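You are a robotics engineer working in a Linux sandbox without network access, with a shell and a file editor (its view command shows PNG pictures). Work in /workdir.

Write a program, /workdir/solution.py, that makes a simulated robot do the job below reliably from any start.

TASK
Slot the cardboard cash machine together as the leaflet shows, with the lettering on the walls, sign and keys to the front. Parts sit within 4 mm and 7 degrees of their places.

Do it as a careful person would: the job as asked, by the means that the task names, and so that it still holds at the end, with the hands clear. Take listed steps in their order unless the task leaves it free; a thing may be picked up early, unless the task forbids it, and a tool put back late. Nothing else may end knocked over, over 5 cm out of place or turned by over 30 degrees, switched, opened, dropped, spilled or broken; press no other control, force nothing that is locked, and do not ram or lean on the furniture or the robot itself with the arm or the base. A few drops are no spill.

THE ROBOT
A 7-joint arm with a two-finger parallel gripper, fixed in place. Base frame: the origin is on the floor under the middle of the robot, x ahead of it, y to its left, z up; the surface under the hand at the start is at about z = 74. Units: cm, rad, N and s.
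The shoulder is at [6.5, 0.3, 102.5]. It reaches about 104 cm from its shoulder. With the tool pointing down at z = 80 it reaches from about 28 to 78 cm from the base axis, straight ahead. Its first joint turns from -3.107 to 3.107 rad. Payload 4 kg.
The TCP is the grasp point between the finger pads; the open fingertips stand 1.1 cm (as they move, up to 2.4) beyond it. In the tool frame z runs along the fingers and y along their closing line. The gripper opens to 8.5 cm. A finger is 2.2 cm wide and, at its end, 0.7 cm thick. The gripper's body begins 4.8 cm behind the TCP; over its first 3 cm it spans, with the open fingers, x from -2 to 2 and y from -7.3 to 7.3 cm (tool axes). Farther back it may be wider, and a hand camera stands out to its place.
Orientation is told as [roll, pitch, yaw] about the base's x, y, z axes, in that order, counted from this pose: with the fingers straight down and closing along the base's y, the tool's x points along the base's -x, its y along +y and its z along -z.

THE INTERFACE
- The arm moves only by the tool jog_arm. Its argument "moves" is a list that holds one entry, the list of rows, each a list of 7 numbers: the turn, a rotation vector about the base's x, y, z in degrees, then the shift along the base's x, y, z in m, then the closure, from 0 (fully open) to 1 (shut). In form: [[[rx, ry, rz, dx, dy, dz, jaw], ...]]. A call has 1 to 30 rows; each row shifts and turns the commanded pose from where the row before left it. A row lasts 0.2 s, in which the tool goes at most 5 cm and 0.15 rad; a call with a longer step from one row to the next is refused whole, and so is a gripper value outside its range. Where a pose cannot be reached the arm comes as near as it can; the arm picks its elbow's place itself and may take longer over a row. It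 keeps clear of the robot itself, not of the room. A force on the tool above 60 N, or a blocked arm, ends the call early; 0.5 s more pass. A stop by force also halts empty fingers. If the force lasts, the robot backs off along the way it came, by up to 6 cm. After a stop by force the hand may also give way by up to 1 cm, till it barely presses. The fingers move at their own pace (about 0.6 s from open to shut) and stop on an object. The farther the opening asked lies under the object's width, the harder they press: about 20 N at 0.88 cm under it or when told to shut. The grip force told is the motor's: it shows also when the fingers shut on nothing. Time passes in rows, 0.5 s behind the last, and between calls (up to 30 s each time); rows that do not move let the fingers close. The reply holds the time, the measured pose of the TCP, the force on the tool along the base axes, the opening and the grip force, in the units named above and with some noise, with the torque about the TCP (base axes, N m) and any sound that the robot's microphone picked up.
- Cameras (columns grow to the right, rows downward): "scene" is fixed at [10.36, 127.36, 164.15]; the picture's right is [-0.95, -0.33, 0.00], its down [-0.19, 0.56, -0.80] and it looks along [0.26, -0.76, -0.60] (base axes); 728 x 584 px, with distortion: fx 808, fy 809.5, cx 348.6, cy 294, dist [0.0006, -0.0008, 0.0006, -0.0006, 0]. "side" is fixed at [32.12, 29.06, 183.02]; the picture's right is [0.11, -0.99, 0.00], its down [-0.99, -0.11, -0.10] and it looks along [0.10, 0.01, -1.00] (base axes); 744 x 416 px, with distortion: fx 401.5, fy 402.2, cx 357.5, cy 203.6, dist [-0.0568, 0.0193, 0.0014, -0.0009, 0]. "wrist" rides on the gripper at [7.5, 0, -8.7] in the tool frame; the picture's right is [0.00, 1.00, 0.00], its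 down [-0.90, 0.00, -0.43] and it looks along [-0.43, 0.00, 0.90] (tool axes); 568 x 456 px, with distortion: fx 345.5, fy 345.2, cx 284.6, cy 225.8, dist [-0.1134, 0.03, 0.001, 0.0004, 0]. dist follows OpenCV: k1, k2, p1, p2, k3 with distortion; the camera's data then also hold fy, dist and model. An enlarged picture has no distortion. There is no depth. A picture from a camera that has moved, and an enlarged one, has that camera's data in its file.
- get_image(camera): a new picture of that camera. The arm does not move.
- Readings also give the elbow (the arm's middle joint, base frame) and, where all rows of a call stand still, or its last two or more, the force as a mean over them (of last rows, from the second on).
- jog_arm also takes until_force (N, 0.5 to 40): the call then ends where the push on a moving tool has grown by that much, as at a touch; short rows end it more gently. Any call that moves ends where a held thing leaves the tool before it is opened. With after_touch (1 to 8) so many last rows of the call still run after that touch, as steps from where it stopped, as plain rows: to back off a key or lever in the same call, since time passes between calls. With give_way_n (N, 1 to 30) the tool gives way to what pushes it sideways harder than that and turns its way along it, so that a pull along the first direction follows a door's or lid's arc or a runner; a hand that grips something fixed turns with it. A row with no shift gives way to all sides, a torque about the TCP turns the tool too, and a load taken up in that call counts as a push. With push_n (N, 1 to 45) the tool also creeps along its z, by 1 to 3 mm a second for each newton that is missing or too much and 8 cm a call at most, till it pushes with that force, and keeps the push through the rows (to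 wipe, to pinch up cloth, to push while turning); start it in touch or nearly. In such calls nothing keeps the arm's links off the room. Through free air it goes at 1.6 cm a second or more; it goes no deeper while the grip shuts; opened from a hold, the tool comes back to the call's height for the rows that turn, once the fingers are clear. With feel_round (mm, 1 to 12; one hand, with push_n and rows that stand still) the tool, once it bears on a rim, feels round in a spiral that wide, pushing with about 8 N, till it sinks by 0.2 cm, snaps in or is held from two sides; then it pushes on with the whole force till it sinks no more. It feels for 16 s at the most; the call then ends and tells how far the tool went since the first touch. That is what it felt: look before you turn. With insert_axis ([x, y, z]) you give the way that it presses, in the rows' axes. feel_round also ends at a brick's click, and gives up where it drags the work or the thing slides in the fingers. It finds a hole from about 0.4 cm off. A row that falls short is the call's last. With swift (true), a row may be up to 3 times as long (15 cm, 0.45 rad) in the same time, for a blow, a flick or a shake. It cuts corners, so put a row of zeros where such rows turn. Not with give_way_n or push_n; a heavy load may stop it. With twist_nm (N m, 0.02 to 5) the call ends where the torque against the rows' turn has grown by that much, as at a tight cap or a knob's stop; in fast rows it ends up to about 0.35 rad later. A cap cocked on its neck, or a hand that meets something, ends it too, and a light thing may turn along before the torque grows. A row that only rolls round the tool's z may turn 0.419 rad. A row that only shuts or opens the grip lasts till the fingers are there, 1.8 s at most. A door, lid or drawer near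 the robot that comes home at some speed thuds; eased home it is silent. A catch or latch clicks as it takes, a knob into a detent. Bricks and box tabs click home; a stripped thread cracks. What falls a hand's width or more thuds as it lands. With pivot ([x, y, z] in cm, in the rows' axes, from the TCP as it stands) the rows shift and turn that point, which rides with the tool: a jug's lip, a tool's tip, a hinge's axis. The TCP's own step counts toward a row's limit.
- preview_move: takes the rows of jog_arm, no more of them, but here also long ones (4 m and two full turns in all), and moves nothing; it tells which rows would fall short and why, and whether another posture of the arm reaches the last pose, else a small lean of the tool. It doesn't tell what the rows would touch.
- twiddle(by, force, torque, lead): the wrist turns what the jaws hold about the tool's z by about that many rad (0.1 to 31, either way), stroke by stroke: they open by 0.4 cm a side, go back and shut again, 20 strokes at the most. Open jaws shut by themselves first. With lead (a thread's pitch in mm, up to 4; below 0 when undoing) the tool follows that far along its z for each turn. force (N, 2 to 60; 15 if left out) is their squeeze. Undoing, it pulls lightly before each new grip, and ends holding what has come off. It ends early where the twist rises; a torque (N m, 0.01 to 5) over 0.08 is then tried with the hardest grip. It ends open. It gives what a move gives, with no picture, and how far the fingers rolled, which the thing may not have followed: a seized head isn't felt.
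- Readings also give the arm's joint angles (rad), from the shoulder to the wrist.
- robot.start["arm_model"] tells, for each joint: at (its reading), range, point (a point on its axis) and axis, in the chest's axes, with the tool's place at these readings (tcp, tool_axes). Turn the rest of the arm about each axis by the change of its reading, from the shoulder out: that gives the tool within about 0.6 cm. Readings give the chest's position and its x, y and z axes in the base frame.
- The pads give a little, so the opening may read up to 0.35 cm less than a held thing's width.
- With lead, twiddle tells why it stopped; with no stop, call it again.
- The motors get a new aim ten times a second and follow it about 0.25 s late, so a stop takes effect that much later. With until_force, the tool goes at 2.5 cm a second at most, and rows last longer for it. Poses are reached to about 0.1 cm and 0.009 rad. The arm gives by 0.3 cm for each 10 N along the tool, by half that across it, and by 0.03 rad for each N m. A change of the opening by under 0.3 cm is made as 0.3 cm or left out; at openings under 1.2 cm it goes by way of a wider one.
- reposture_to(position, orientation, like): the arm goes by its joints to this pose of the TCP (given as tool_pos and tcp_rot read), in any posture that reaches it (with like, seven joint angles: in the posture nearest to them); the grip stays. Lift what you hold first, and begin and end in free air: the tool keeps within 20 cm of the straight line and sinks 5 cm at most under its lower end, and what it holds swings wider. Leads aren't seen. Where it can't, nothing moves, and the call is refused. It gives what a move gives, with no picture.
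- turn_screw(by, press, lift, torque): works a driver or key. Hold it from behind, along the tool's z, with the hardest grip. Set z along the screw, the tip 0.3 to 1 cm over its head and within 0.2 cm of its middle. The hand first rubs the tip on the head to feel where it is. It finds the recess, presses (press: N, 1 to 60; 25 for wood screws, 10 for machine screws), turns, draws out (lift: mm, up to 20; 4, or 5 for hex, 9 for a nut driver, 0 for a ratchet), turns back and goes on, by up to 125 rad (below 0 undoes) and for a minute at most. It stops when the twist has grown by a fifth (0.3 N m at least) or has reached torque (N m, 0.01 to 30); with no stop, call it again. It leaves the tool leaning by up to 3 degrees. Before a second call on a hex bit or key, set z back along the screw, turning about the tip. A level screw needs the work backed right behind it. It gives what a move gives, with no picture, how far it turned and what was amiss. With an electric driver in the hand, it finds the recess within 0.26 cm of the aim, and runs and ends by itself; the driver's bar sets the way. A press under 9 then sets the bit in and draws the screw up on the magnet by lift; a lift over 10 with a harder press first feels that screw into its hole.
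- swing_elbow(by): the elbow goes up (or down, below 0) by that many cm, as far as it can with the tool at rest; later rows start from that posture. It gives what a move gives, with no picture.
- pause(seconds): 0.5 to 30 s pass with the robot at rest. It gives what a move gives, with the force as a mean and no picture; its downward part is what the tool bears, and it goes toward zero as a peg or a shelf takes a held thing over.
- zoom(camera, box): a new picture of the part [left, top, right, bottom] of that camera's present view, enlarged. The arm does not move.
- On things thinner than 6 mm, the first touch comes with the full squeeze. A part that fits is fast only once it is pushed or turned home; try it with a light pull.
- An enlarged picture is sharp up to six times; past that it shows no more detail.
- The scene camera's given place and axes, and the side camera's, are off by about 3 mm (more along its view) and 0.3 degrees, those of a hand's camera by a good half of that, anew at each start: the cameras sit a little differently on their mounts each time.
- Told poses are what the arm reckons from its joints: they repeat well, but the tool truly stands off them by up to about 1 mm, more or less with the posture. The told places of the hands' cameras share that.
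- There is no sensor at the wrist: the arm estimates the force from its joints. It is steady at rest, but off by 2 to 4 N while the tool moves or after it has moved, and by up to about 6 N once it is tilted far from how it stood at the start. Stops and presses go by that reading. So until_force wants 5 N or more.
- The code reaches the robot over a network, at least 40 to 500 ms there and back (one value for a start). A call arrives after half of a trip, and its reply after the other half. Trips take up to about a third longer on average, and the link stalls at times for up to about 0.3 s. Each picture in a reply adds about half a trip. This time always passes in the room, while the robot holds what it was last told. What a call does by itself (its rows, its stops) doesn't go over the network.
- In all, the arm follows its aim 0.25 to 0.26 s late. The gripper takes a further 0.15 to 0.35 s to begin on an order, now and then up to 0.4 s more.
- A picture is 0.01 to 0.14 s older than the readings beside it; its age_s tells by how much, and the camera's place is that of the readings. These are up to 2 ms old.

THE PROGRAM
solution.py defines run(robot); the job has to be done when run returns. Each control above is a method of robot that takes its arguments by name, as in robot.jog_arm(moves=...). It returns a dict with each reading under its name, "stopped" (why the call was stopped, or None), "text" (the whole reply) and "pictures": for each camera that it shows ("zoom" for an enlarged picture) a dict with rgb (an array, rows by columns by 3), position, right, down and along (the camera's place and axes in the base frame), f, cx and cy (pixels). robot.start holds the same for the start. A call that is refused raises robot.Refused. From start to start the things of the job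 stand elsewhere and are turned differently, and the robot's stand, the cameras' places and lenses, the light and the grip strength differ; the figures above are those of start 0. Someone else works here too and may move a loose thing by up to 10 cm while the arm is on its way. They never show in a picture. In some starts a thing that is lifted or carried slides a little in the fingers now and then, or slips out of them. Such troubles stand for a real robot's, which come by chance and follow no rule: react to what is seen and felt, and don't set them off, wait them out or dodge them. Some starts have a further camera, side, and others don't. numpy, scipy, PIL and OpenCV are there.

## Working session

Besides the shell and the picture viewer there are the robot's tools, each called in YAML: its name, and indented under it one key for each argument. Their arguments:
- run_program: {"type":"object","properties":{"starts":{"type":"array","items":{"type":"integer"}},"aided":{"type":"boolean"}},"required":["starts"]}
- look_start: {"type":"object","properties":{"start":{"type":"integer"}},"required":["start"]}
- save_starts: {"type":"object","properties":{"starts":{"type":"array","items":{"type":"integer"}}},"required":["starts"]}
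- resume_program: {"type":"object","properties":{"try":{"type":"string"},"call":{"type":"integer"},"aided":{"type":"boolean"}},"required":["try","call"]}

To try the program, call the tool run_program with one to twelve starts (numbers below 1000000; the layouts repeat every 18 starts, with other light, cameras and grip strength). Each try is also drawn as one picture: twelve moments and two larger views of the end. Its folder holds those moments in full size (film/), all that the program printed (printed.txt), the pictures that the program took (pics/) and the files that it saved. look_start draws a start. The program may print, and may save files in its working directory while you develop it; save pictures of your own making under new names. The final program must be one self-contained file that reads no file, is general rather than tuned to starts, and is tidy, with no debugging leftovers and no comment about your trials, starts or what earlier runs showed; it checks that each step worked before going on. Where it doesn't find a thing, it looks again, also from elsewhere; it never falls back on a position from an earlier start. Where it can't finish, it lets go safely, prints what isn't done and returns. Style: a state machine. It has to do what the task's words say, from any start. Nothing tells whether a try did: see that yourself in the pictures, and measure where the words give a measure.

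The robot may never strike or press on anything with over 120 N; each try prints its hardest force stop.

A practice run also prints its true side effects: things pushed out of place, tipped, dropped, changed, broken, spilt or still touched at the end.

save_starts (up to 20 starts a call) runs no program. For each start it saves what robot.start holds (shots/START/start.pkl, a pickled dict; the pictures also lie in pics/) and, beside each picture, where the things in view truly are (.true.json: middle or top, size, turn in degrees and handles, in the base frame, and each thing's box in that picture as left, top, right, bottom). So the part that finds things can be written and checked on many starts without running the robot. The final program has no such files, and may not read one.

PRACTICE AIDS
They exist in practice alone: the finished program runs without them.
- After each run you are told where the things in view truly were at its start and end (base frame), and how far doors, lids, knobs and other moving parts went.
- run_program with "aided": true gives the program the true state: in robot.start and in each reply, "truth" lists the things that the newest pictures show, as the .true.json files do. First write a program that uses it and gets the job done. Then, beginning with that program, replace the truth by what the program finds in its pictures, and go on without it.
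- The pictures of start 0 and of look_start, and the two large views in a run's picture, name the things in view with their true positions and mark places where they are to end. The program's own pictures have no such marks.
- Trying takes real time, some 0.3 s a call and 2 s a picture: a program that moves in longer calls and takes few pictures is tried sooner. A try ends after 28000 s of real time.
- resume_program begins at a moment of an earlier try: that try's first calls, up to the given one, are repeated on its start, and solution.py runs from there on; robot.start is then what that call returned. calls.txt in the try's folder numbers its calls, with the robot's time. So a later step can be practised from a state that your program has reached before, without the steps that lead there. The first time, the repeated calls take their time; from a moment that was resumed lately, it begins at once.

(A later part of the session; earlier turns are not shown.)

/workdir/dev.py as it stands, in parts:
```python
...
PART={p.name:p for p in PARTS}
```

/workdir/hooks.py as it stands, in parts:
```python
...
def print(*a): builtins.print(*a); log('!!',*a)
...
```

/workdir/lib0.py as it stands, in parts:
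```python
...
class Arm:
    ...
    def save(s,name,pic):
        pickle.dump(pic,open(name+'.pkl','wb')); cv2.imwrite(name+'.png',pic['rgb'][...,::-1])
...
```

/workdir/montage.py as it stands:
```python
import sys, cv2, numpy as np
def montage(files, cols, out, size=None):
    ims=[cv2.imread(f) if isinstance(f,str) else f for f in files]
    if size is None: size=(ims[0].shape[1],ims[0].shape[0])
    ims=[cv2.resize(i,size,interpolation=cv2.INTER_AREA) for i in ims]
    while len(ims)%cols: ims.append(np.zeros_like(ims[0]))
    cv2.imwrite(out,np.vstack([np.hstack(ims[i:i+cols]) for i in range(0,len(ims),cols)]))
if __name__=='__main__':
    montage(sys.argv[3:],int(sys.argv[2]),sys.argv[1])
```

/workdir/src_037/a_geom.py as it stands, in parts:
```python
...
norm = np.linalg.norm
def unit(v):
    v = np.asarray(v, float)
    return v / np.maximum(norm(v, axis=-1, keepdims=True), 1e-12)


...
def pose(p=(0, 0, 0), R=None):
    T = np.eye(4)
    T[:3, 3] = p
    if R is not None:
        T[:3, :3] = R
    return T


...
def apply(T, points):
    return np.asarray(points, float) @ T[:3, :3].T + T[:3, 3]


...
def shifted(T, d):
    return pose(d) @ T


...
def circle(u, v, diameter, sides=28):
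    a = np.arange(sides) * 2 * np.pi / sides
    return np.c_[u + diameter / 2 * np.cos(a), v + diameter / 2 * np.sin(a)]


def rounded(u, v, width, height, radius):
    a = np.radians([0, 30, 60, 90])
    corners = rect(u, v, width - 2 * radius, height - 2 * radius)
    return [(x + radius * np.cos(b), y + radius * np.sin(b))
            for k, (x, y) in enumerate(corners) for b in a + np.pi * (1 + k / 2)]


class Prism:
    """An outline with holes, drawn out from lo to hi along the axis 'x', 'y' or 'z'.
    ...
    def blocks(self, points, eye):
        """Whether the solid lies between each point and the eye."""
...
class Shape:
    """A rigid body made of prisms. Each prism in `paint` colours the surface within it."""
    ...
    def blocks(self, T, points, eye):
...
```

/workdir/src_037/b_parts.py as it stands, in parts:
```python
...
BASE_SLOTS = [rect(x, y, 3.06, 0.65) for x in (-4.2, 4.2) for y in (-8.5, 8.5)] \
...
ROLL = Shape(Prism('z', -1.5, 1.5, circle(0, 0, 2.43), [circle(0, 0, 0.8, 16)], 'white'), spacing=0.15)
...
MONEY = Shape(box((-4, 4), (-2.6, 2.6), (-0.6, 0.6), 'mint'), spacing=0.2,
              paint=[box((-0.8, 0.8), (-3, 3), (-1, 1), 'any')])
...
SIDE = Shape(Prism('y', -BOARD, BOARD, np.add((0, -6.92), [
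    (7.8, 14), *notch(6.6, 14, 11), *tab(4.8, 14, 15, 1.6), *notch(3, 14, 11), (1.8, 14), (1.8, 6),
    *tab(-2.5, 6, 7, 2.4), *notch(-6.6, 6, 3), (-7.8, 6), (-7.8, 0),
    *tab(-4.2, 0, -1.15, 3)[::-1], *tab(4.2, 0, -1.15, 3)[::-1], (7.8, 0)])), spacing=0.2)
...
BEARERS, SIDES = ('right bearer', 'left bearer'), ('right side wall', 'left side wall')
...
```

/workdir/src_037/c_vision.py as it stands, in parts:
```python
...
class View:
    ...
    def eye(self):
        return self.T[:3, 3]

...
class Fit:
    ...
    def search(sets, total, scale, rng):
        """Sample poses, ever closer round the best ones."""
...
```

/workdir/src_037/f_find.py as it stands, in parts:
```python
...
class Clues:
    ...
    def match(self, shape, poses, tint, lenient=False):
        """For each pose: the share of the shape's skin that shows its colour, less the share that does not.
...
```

View /workdir/v/o.png

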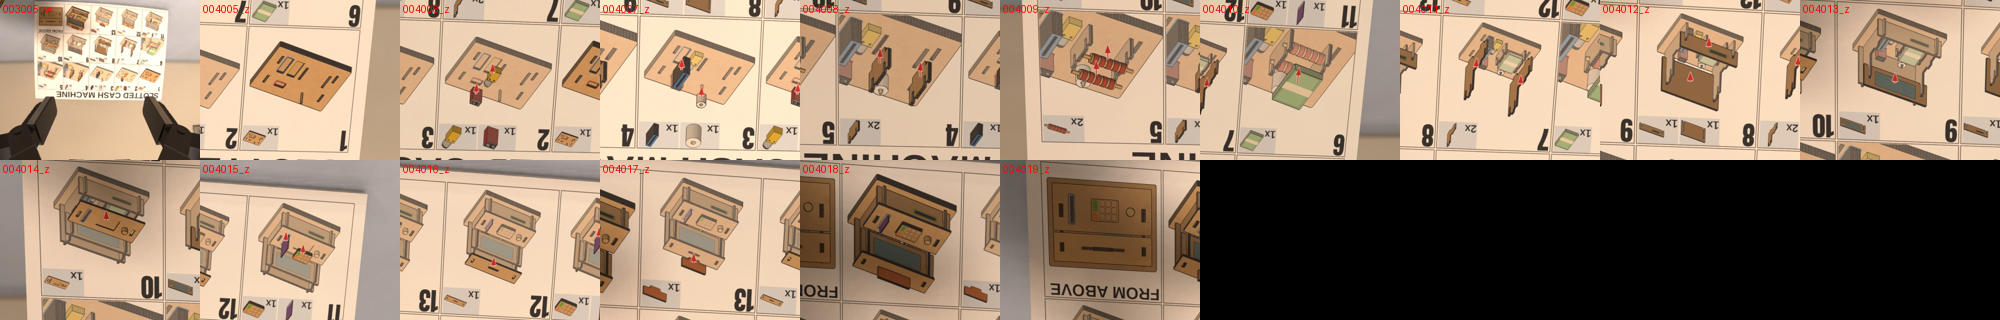

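```bash
cd /workdir; python - <<'E'
from PIL import Image
a=Image.open('runs/004_start0/pics/011_zoom.png').convert('RGB').rotate(180); print(a.size)
b=Image.open('runs/004_start0/pics/010_zoom.png').convert('RGB').rotate(180)
w,h=a.size
a.resize((w*2,h*2),Image.BICUBIC).save('v/o.png'); b.resize((w*2,h*2),Image.BICUBIC).save('v/o1.png')
E
grep -l -i "011_zoom\|leaflet" t*.py | head
```

```text
(568, 453)
```

View /workdir/v/o.png

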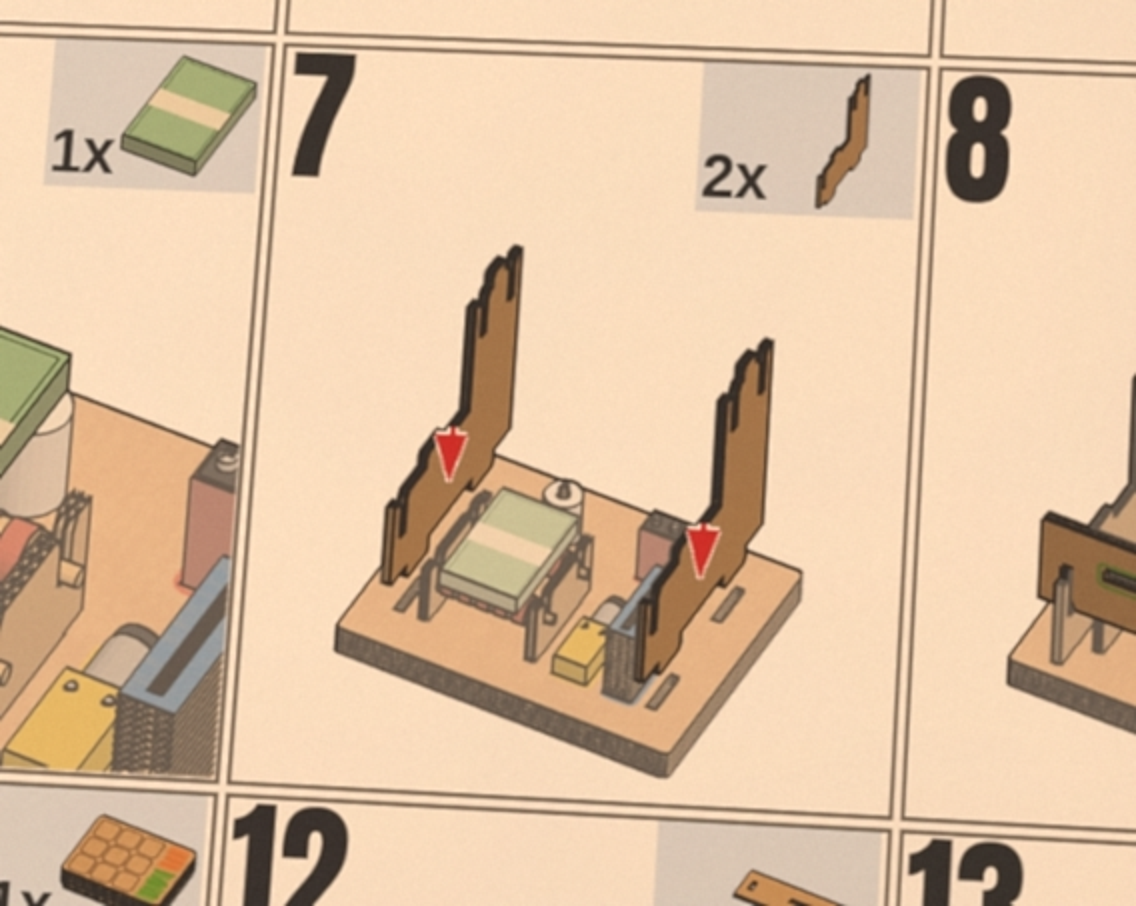

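View /workdir/v/o1.png

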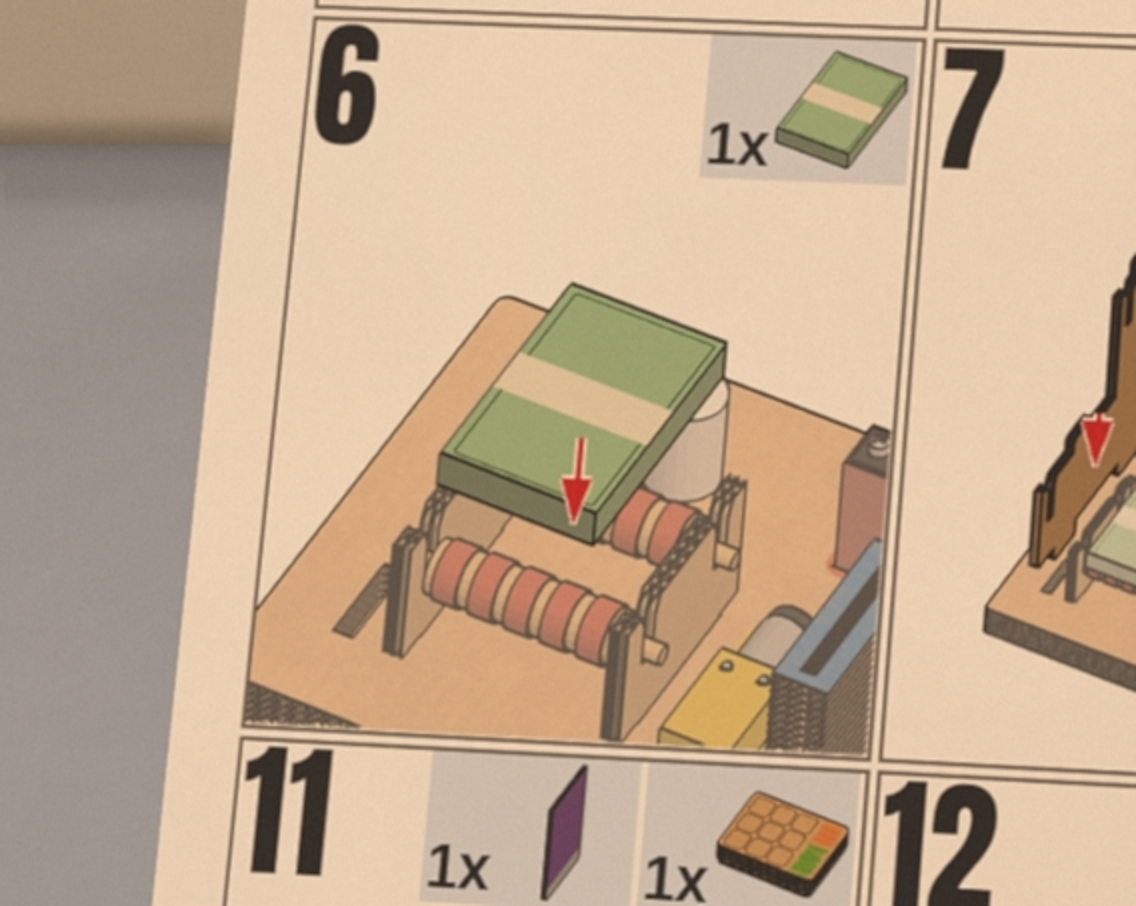

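```bash
cd /workdir; cat > t75.py <<'E'
from dev import *
from scipy.optimize import minimize
from scipy.ndimage import map_coordinates
im=cv2.imread('runs/004_start0/pics/011_zoom.png')[::-1,::-1]; im=cv2.resize(im,None,fx=2,fy=2,interpolation=cv2.INTER_CUBIC)
g=np.log(im.astype(np.float32).mean(2)+10)
W=np.array([(-8.825,11.2,0),(-8.825,-11.2,0),(8.825,-11.2,0),(-8.825,-11.2,-1.8),(-5.85,6.8,0),(-5.85,-.45,0),(-5.85,-.45,4),(-6.1,5.8,4.45),(-6.1,.6,4.45),(1.9,.6,4.45),(1.9,5.8,4.45)])
P=np.array([(334,624),(666,755),(806,570),(665,780),(424,619),(530,660),(533,598),(440,568),(515,596),(579,516),(504,488)],float)
A=np.linalg.lstsq(np.c_[W,np.ones(len(W))],P,rcond=None)[0]
def proj(q,pts):
    p=np.c_[pts,np.ones(len(pts))]@(A+q[:8].reshape(4,2)*np.array([.1,.1,.1,1])[:,None]); c=p-(560,600)
    return (560,600)+c/(1+c@q[8:10]*2e-5)[:,None]
d=unit(np.cross(A[:3,0],A[:3,1])); d*=np.sign(d[2]); eye=d*5000
SLAB=Shape(Prism('z',-1.8,0,rounded(0,0,17.65,22.43,.5)),Prism('z',-.01,0,rounded(0,0,17.65,22.43,.5),BASE_SLOTS[:4],rims=(False,True)),spacing=.2)
names=['battery','motor','card sleeve','right bearer','left bearer']
B=[(SLAB,np.eye(4))]+[(PART[n].shape,PART[n].place) for n in names]
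M=(MONEY,PART['money'].place); occ=B+[M,(ROLL,PART['receipt roll'].place)]+[(SIDE,shifted(PART[n].place,2.6*Z)) for n in SIDES]
def vis(s,T):
    e=s.edges; p=apply(T,e[:,0]); k=((e[:,2]@d>0)|(e[:,3]@d>0))
    for o,U in occ: k&=~o.blocks(U,p+.03*d,eye)
    return p[k]
E=np.vstack([vis(*b) for b in B]); EM=vis(*M)
q=np.zeros(10); m=np.zeros(2)
for s in (3,2,1.4):
    r=cv2.GaussianBlur(g,(0,0),s)-cv2.GaussianBlur(g,(0,0),2.2*s)
    f=lambda px:map_coordinates(r,px.T[::-1],order=3,prefilter=False).mean()
    q=minimize(lambda q:100*f(proj(q,E)),q,method='BFGS').x
    m=minimize(lambda m:100*f(proj(q,EM+(*m,0))),m,method='Nelder-Mead',options=dict(initial_simplex=[m,m+(.1,0),m+(0,.1)])).x
    print(s,'money',PART['money'].place[:2,3]+m)
    for n in names:
        e=vis(PART[n].shape,PART[n].place); o=minimize(lambda m:100*f(proj(q,e+(*m,0))),[0,0],method='Nelder-Mead',options=dict(initial_simplex=[[0,0],[.1,0],[0,.1]])).x; print('   ',n,o)
o=cv2.resize(im[420:800,320:820],None,fx=3,fy=3,interpolation=cv2.INTER_CUBIC)
for pts,c in((E,(255,0,0)),(EM+(*m,0),(0,0,255))):
    for p in (proj(q,pts)-(320,420)+.5)*3-.5: cv2.circle(o,tuple(np.rint(p).astype(int).tolist()),1,c,-1)
cv2.imwrite('v/o.png',o)
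E
OMP_NUM_THREADS=1 python t75.py
```

```text
3 money [-2.332  3.106]
    battery [-0.365  0.102]
    motor [-0.167  0.02 ]
    card sleeve [ 0.476 -0.282]
    right bearer [-0.14   0.074]
    left bearer [-0.369 -0.284]
2 money [-2.296  3.108]
    battery [-0.352  0.136]
    motor [-0.159  0.06 ]
    card sleeve [-0.256 -0.242]
    right bearer [-0.112  0.078]
    left bearer [-0.485 -0.234]
1.4 money [-2.28  3.11]
    battery [-0.344  0.157]
    motor [-0.141  0.087]
    card sleeve [ 0.153 -0.179]
    right bearer [-0.136  0.059]
    left bearer [-0.459 -0.19 ]
```

View /workdir/v/o.png

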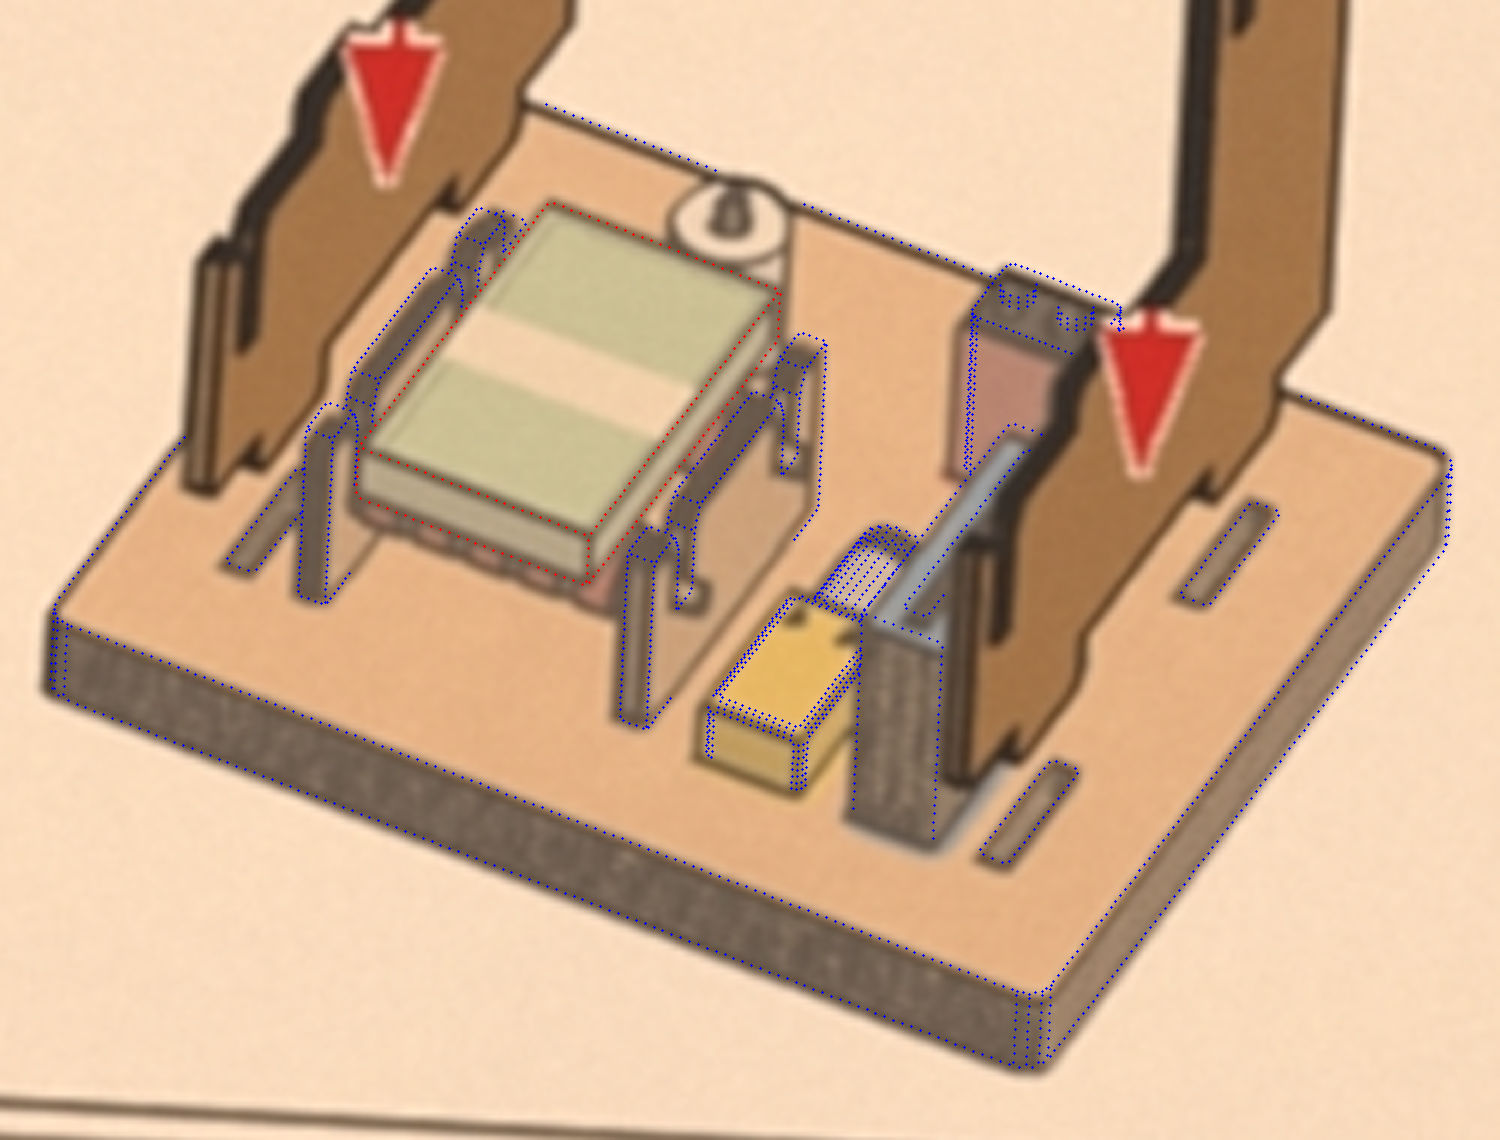

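```bash
cd /workdir; cat > t76.py <<'E'
from dev import *
from scipy.optimize import minimize
from scipy.ndimage import map_coordinates
im=cv2.imread('runs/004_start0/pics/010_zoom.png')[::-1,::-1]; im=cv2.resize(im,None,fx=2,fy=2,interpolation=cv2.INTER_CUBIC)
g=np.log(im.astype(np.float32).mean(2)+10)
W=np.array([(8.825,11.2,0),(-5.85,7.1,0),(-5.85,6.5,0),(-5.85,-.75,0),(-5.85,-.15,0),(-5.85,-.15,4),(1.35,-.75,4),(1.35,-.75,0),(-5.92,-5.45,4.8),(-5.92,-7.25,4.8),(-5.73,8.8,0),(-5.73,8.2,0)])
P=np.array([(501,292),(384,650),(402,657),(619,741),(602,735),(609,626),(746,481),(737,592),(776,671),(826,691),(334,630),(352,637)],float)
A=np.linalg.lstsq(np.c_[W,np.ones(len(W))],P,rcond=None)[0]; print(A,np.c_[W,np.ones(len(W))]@A-P)
def proj(q,pts):
    p=np.c_[pts,np.ones(len(pts))]@(A+q[:8].reshape(4,2)*np.array([.1,.1,.1,1])[:,None]); c=p-(560,550)
    return (560,550)+c/(1+c@q[8:10]*2e-5)[:,None]
d=unit(np.cross(A[:3,0],A[:3,1])); d*=np.sign(d[2]); eye=d*5000
SLAB=Shape(Prism('z',-1.8,0,rounded(0,0,17.65,22.43,.5)),Prism('z',-.01,0,rounded(0,0,17.65,22.43,.5),BASE_SLOTS[:4],rims=(False,True)),spacing=.2)
names=['card sleeve','right bearer','left bearer','receipt roll']
B=[(SLAB,np.eye(4))]+[(PART[n].shape,PART[n].place) for n in names]
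PM=np.array([(440,455),(597,512),(727,345),(573,284)],float); WM=np.array([(-4,2.6,.6),(-4,-2.6,.6),(4,-2.6,.6),(4,2.6,.6)])
m=least_squares(lambda m:(proj(np.zeros(10),WM+(m[0],3.2,m[1]))-PM).ravel(),[-2,7]).x; print('rough',m)
M=(MONEY,pose((m[0],3.2,m[1]))); occ=B+[M]+[(PART[n].shape,PART[n].place) for n in ('battery','motor','back roller','front roller')]
def vis(s,T):
    e=s.edges; p=apply(T,e[:,0]); k=((e[:,2]@d>0)|(e[:,3]@d>0))
    for o,U in occ: k&=~o.blocks(U,p+.03*d,eye)
    px=proj(np.zeros(10),p); k&=(px[:,0]>275-(px[:,1]-550)*.1)&(px[:,0]<865)&(px[:,1]<712+(px[:,0]-244)*.043)
    return p[k]
E=np.vstack([vis(*b) for b in B]); EM=vis(MONEY,M[1])-M[1][:3,3]
q=np.zeros(10)
for s in (2.5,1.8,1.3):
    r=cv2.GaussianBlur(g,(0,0),s)-cv2.GaussianBlur(g,(0,0),1.8*s)
    f=lambda px:map_coordinates(r,px.T[::-1],order=3,prefilter=False).sum()/5
    z=minimize(lambda z:f(proj(z,E))+f(proj(z,EM+(z[10],3.2,z[11]))),np.r_[q,m],method='BFGS').x; q,m=z[:10],z[10:]
    print(s,'money',m,q[8:])
    for n in names:
        e=vis(PART[n].shape,PART[n].place); o=minimize(lambda m:100*f(proj(q,e+(*m,0))),[0,0],method='Nelder-Mead',options=dict(initial_simplex=[[0,0],[.05,0],[0,.05]])).x; print('   ',n,o)
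o=cv2.resize(im[270:760,240:890],None,fx=2.5,fy=2.5,interpolation=cv2.INTER_CUBIC)
for pts,c in((E,(255,0,0)),(EM+(m[0],3.2,m[1]),(0,0,255))):
    for p in (proj(q,pts)-(240,270)+.5)*2.5-.5: cv2.circle(o,tuple(np.rint(p).astype(int).tolist()),1,c,-1)
cv2.imwrite('v/o.png',o)
E
OMP_NUM_THREADS=1 python t76.py
```

```text
[[ 16.356 -21.165]
 [-30.114 -11.701]
 [  2.492 -27.044]
 [692.89  610.112]] [[-1.041  0.283]
 [-0.602  0.85 ]
 [-0.534  0.871]
 [ 0.792  1.702]
 [-0.277  0.681]
 [ 2.69   1.506]
 [ 1.524  1.14 ]
 [ 0.557 -1.685]
 [-3.858 -1.633]
 [ 0.347 -0.572]
 [ 0.167 -1.581]
 [ 0.235 -1.561]]
rough [-1.963  7.358]
2.5 money [-1.963  7.358] [0. 0.]
    card sleeve [-0.112 -0.086]
    right bearer [-0.031  0.027]
    left bearer [-0.    -0.013]
    receipt roll [0.003 0.013]
1.8 money [-1.963  7.434] [0. 0.]
    card sleeve [-0.107 -0.073]
    right bearer [-0.042  0.024]
    left bearer [-0.043 -0.018]
    receipt roll [0.007 0.02 ]
1.3 money [-1.963  7.434] [0. 0.]
    card sleeve [-0.105 -0.066]
    right bearer [-0.049  0.023]
    left bearer [-0.06  -0.018]
    receipt roll [0.009 0.024]
```

View /workdir/v/o.png

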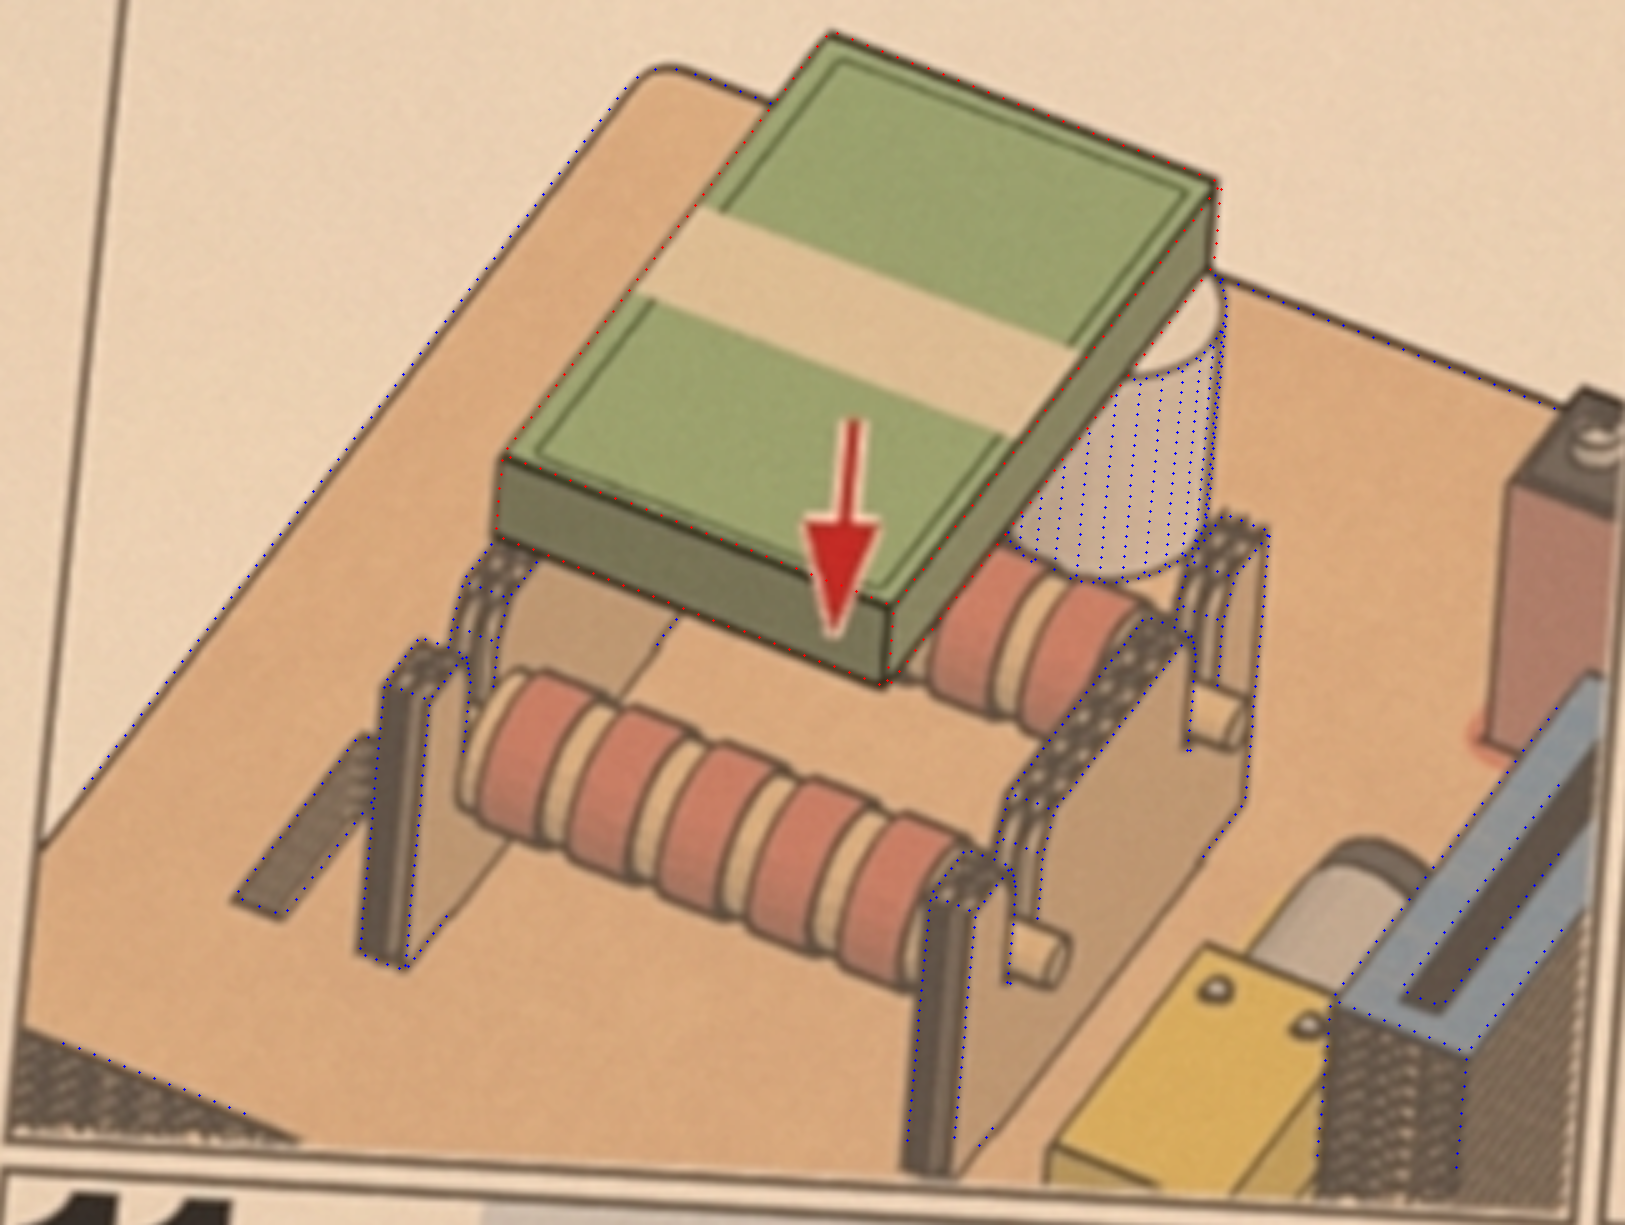

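```bash
cd /workdir; sed -i 's/np.float32).mean(2)/float).mean(2)/' t75.py t76.py; OMP_NUM_THREADS=1 python t76.py | tail -16; OMP_NUM_THREADS=1 python t75.py | tail -12
```

```text
rough [-1.963  7.358]
2.5 money [-1.982  7.497] [-1.062 -2.498]
    card sleeve [ 0.023 -0.027]
    right bearer [0.028 0.026]
    left bearer [0.081 0.022]
    receipt roll [ 0.005 -0.021]
1.8 money [-1.967  7.488] [-1.106 -2.217]
    card sleeve [ 0.031 -0.023]
    right bearer [0.021 0.02 ]
    left bearer [0.026 0.007]
    receipt roll [ 0.011 -0.011]
1.3 money [-1.952  7.481] [-1.118 -2.12 ]
    card sleeve [ 0.039 -0.02 ]
    right bearer [0.018 0.017]
    left bearer [0.002 0.   ]
    receipt roll [ 0.015 -0.006]
2 money [-1.791  3.277]
    battery [0.065 0.109]
    motor [0.046 0.05 ]
    card sleeve [ 0.245 -0.003]
    right bearer [0.159 0.092]
    left bearer [ 0.068 -0.034]
1.4 money [-1.829  3.24 ]
    battery [0.036 0.11 ]
    motor [0.028 0.07 ]
    card sleeve [ 0.171 -0.013]
    right bearer [0.114 0.061]
    left bearer [ 0.033 -0.025]
```

```bash
cd /workdir
sed -n 150,250p runs/037_start165/calls.txt | cut -c1-110 | awk '{printf "%s | ", $0} NR%3==0{print ""}' | cut -c1-260; ls runs/037_start165/pics/*.png | wc -l
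```

```text
150 308.8 s jog_arm | 151 310.0 s jog_arm | 152 311.6 s jog_arm | 
153 313.2 s jog_arm | 154 313.8 s preview_move | 155 317.6 s jog_arm | 
156 320.0 s jog_arm | 157 320.4 s zoom | 158 321.2 s zoom | 
159 323.9 s jog_arm | 160 326.6 s jog_arm | 161 330.5 s jog_arm | 
162 332.5 s jog_arm | 163 334.4 s jog_arm | 164 336.1 s jog_arm | 
165 336.6 s zoom | 166 337.3 s zoom | 167 339.0 s preview_move | 
168 343.1 s jog_arm | 169 343.6 s zoom | 170 344.6 s zoom | 
171 346.1 s jog_arm | 172 348.6 s jog_arm | 173 350.0 s jog_arm | 
174 352.5 s jog_arm | 175 354.2 s jog_arm | 176 356.4 s jog_arm | 
177 357.8 s jog_arm | 178 358.4 s preview_move | 179 361.8 s jog_arm | 
180 364.2 s jog_arm | 181 364.6 s zoom | 182 365.3 s zoom | 
183 368.5 s jog_arm | 184 372.6 s jog_arm | 185 374.2 s jog_arm | 
186 375.9 s jog_arm | 187 376.4 s zoom | 188 377.2 s zoom | 
189 379.1 s preview_move | 190 381.8 s jog_arm | 191 382.3 s zoom | 
192 383.3 s zoom | 193 384.8 s jog_arm | 194 387.5 s jog_arm | 
195 388.9 s jog_arm | 196 391.2 s jog_arm | 197 392.6 s jog_arm | 
198 393.1 s preview_move | 199 396.1 s jog_arm | 200 398.4 s jog_arm | 
201 399.0 s zoom | 202 399.6 s zoom | 203 403.0 s jog_arm | 
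204 405.4 s jog_arm | 205 409.4 s jog_arm | 206 412.2 s jog_arm | 
207 416.2 s jog_arm | 208 418.8 s jog_arm | 209 420.8 s jog_arm | 
210 422.3 s jog_arm | 211 422.8 s zoom | 212 423.5 s zoom | 
213 426.3 s jog_arm | 214 426.8 s preview_move | 215 429.8 s jog_arm | 
216 430.3 s zoom | 217 431.0 s preview_move | 218 437.4 s jog_arm | 
219 437.9 s zoom | 220 438.6 s preview_move | 221 442.3 s jog_arm | 
222 442.8 s zoom | 223 443.4 s zoom | 224 449.0 s zoom | 
225 449.8 s zoom | 226 452.5 s jog_arm | 227 453.0 s preview_move | 
228 456.9 s jog_arm | 229 457.3 s zoom | 230 458.1 s preview_move | 
231 464.2 s jog_arm | 232 464.7 s zoom | 233 465.4 s preview_move | 
234 469.3 s jog_arm | 235 469.8 s zoom | 236 470.5 s zoom | 
237 475.9 s preview_move | 238 480.6 s jog_arm | 239 481.2 s zoom | 
240 482.1 s zoom | 241 483.6 s jog_arm | 242 486.1 s jog_arm | 
243 487.6 s jog_arm | 244 489.1 s jog_arm | 245 489.6 s zoom | 
246 490.4 s zoom | 247 493.7 s jog_arm | 248 495.6 s jog_arm | 
249 497.2 s jog_arm | 250 498.8 s jog_arm | 
150
```

```bash
cd /workdir; cat > pics.py <<'E'
import sys,glob
from PIL import Image, ImageDraw
run,*ns=sys.argv[1:]
fs=[f for n in ns for f in glob.glob(f'runs/{run}/pics/{int(n):03d}_*.png')]
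c=min(4,len(fs)); out=Image.new('RGB',(480*c,384*((len(fs)+c-1)//c)))
for i,f in enumerate(fs):
    im=Image.open(f).convert('RGB').resize((480,384)); ImageDraw.Draw(im).text((3,3),f.split('/')[-1],fill='cyan'); out.paste(im,(480*(i%c),384*(i//c)))
out.save('v/o.png')
E
python pics.py 037_start165 201 202 211 212 224 225 251 252; ls runs/037_start165/pics/*.png | sed 's/.*\///' | sed -n 55,85p | tr '\n' ' '
```

```text
202_zoom.png 215_zoom.png 216_zoom.png 221_zoom.png 222_zoom.png 225_zoom.png 226_zoom.png 236_zoom.png 237_zoom.png 247_zoom.png 248_zoom.png 253_zoom.png 256_zoom.png 259_zoom.png 260_zoom.png 261_zoom.png 262_zoom.png 267_zoom.png 270_zoom.png 273_zoom.png 274_zoom.png 278_zoom.png 279_zoom.png 284_zoom.png 285_zoom.png 290_zoom.png 291_zoom.png 295_zoom.png 296_zoom.png 305_zoom.png 306_zoom.png 
```

View /workdir/v/o.png

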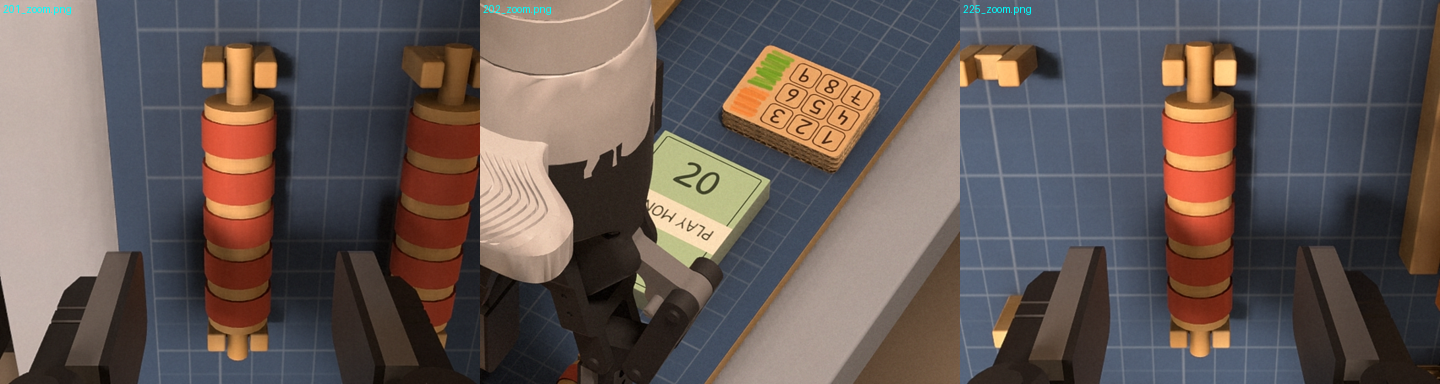

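```bash
cd /workdir; python pics.py 037_start165 236 237 247 248 261 262 284 285 290 291 295 296
```

```text
(no output)
```

View /workdir/v/o.png

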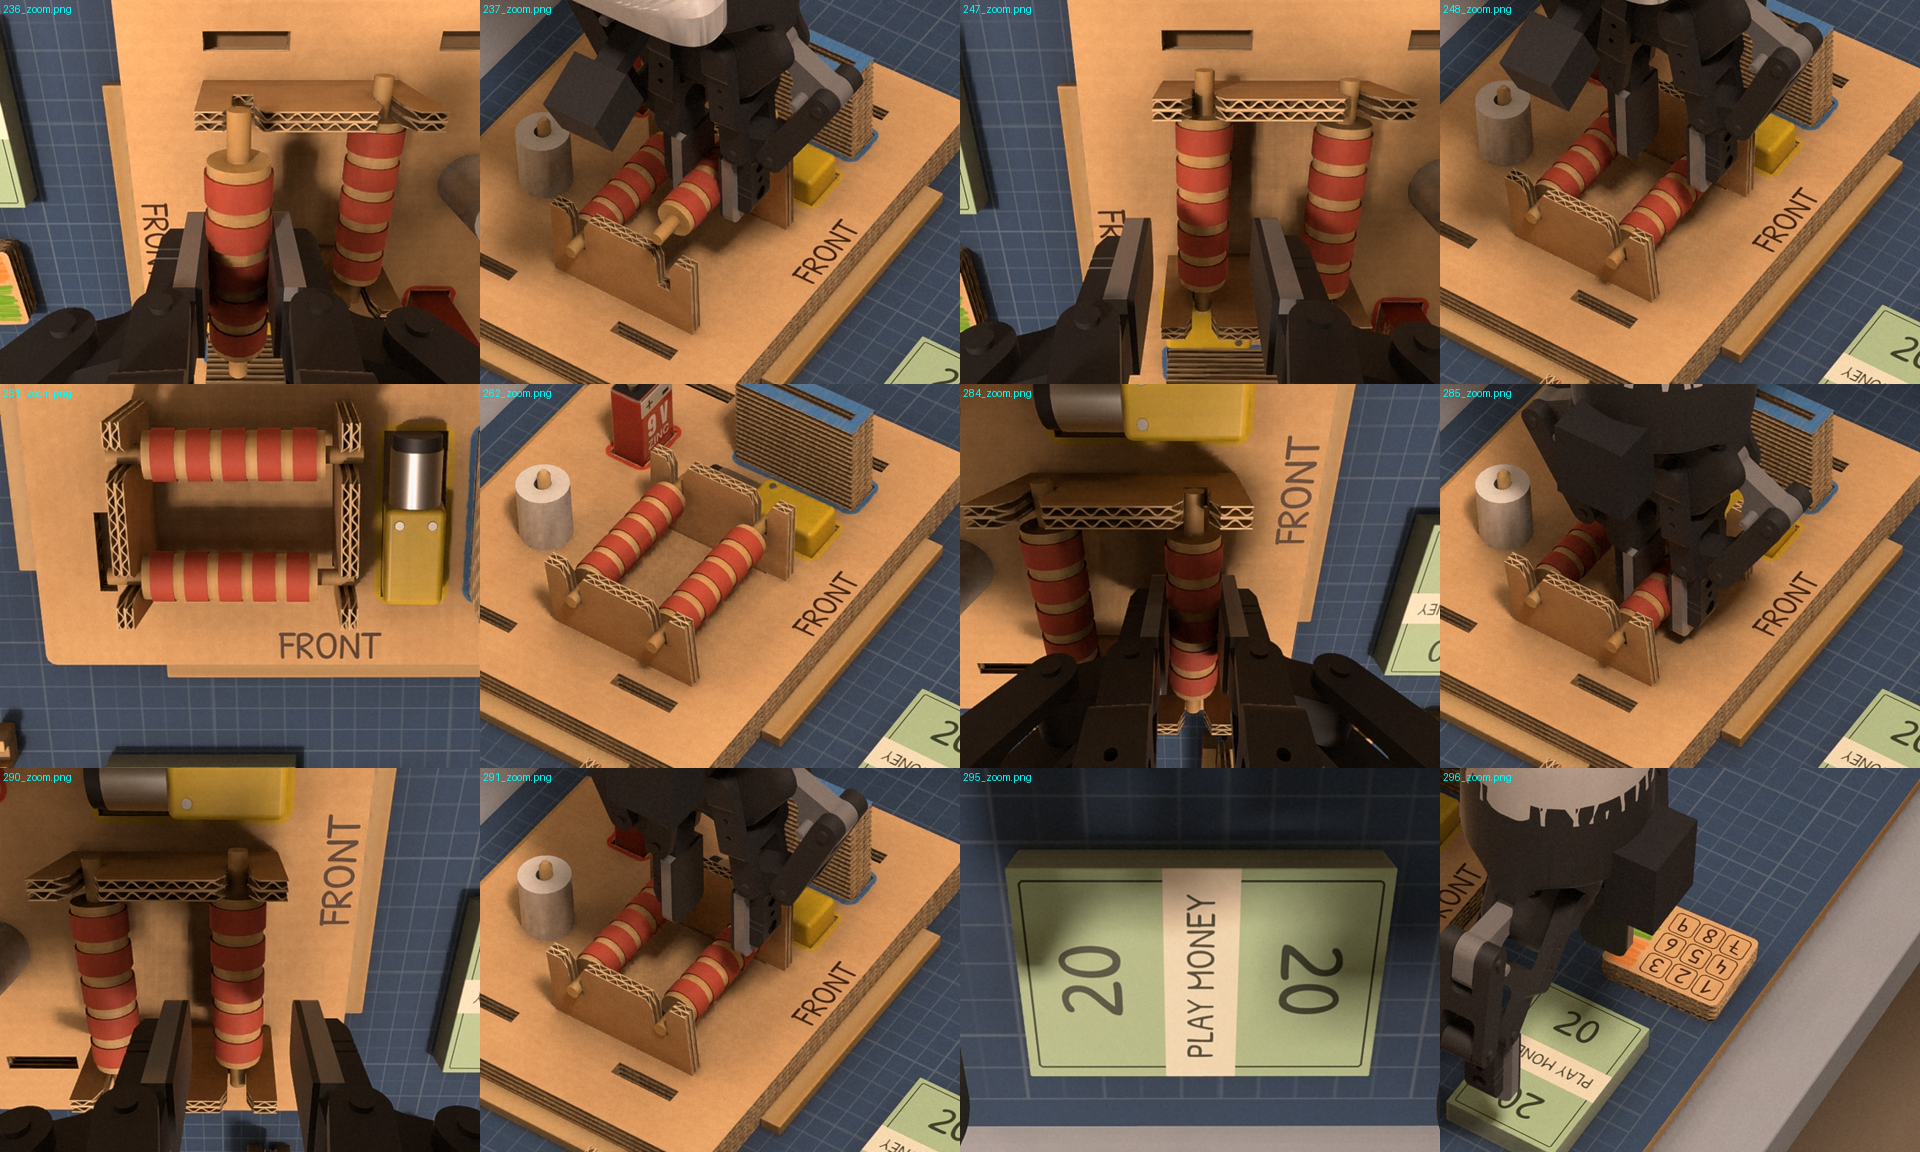

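```bash
cd /workdir; sed -n '/^class Hunt/,/def aim/p' src/g_job.py; python - <<'E'
import re,glob,numpy as np
rows={}
for f in sorted(glob.glob('runs/0[23][0-9]_*/dev.txt')):
    if int(f[5:8])<26: continue
    L=open(f).read().split('\n'); lab=None; off=None; n=0
    for l in L:
        m=re.match(r'== (.*):(\w+) call',l)
        if m:
            lab=m.groups()
            if lab[1]=='grip': n=0
        m=re.search(r'off \[\s*(\S+)\s+(\S+)\s+(\S+)\]',l)
        if m and lab and lab[1]=='insert': off=[float(x) for x in m.groups()]; n+=1
        m=re.search(r'seated (.*?) \[(.*)\]',l)
        if m and off: rows.setdefault(m.group(1),[]).append((f[5:17],n,*off,*[float(x) for x in m.group(2).split()][:3])); off=None
for k,v in rows.items():
    a=np.array([r[1:] for r in v]); print(f'{k:16}',len(a),'calls>2: %.2f'%(a[:,0]>2).mean(),'off',a[:,1:3].mean(0).round(2),a[:,1:3].std(0).round(2),'S',np.median(a[:,4:],0).round(2),(1.48*np.median(np.abs(a[:,4:]-np.median(a[:,4:],0)),0)).round(2),'p97',np.percentile(np.linalg.norm(a[:,4:6],axis=1),97).round(2))
for k in ('back roller','front roller','money'):
    for r in rows[k]:
        if np.hypot(*r[5:7])>.19: print(k,r)
E
```

```text
class Hunt:
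    """The odds of where a seat truly lies along x and y, counted from where it was seen."""

    PLACES = 0.03 * np.arange(-20, 21)

    def __init__(self, gates):
        self.gates, self.play = dict(gates), np.min(list(gates.values()), 0)
        r = np.hypot(*np.meshgrid(*(self.PLACES / np.clip(0.55 * p, 0.06, 0.09) for p in self.play), indexing='ij'))
        self.odds = np.exp(-0.5 * r ** 2) + 0.04 * np.exp(-0.5 * (r / 3) ** 2)

    def chances(self, aims, play):
        """Along one axis: the chance that the part goes in, for each aim and each place of the seat."""
        return expit((play - np.abs(np.subtract.outer(aims, self.PLACES))) / 0.025)

    def aim(self):
battery          71 calls>2: 0.24 off [0.02 0.  ] [0.04 0.05] S [ 0.03  0.01 -0.09] [0.04 0.04 0.04] p97 0.12
motor            71 calls>2: 0.31 off [0.02 0.01] [0.04 0.04] S [ 0.02  0.02 -0.03] [0.06 0.04 0.03] p97 0.13
receipt roll     71 calls>2: 1.00 off [0.02 0.01] [0.03 0.03] S [ 0.02  0.   -0.06] [0.03 0.04 0.06] p97 0.14
card sleeve      70 calls>2: 0.31 off [0.01 0.01] [0.04 0.04] S [ 0.04 -0.01  0.01] [0.06 0.04 0.03] p97 0.14
right bearer     70 calls>2: 0.09 off [0.02 0.01] [0.03 0.03] S [0.04 0.   0.03] [0.04 0.03 0.01] p97 0.12
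left bearer      69 calls>2: 0.20 off [ 0. -0.] [0.03 0.04] S [ 0.03 -0.03 -0.01] [0.03 0.01 0.03] p97 0.1
back roller      69 calls>2: 0.10 off [0.04 0.03] [0.04 0.05] S [ 0.04  0.06 -0.04] [0.03 0.07 0.03] p97 0.19
front roller     69 calls>2: 0.09 off [0.01 0.04] [0.04 0.04] S [ 0.02  0.08 -0.04] [0.04 0.06 0.03] p97 0.19
money            67 calls>2: 0.10 off [0.07 0.02] [0.04 0.04] S [0.08 0.01 0.03] [0.04 0.06 0.03] p97 0.17
right side wall  72 calls>2: 0.43 off [-0.01 -0.02] [0.05 0.05] S [-0.02 -0.08  0.06] [0.04 0.03 0.06] p97 0.16
left side wall   71 calls>2: 0.44 off [-0.02 -0.01] [0.05 0.04] S [-0.05 -0.01  0.04] [0.04 0.04 0.04] p97 0.17
front wall       66 calls>2: 0.98 off [0.02 0.01] [0.03 0.05] S [ 0.04 -0.02  0.03] [0.04 0.06 0.04] p97 0.17
back wall        67 calls>2: 1.00 off [ 0.02 -0.  ] [0.04 0.04] S [ 0.01 -0.04 -0.02] [0.09 0.07 0.09] p97 0.23
screen           67 calls>2: 1.00 off [0.02 0.04] [0.04 0.05] S [ 0.02  0.03 -0.01] [0.04 0.06 0.06] p97 0.17
deck             65 calls>2: 0.25 off [0.   0.03] [0.05 0.05] S [0.   0.03 0.05] [0.04 0.04 0.03] p97 0.11
card             65 calls>2: 0.98 off [0.03 0.03] [0.04 0.06] S [0.03 0.04 0.  ] [0.07 0.03 0.06] p97 0.2
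key block        64 calls>2: 0.00 off [0.02 0.02] [0.05 0.04] S [ 0.02  0.   -0.02] [0.04 0.05 0.04] p97 0.12
roof             61 calls>2: 0.26 off [0.03 0.01] [0.07 0.05] S [0.06 0.01 0.04] [0.04 0.04 0.04] p97 0.14
sign             59 calls>2: 0.07 off [0.02 0.01] [0.04 0.04] S [ 0.    0.   -0.05] [0.03 0.07 0.07] p97 0.17
back roller ('033_start112', 2, 0.1, 0.12, -0.06, 0.08, 0.19, -0.03)
back roller ('035_start146', 6, 0.08, 0.02, -0.19, 0.07, 0.18, -0.05)
front roller ('034_start131', 6, 0.11, 0.17, -0.32, 0.02, 0.21, -0.07)
front roller ('035_start142', 4, 0.08, 0.04, -0.06, 0.07, 0.18, 0.14)
front roller ('035_start146', 6, 0.06, 0.08, -0.11, 0.04, 0.27, -0.07)
money ('035_start142', 3, 0.03, 0.01, 0.18, 0.11, -0.18, -0.0)
money ('036_start149', 2, 0.11, 0.06, -0.08, 0.22, -0.0, 0.03)
```

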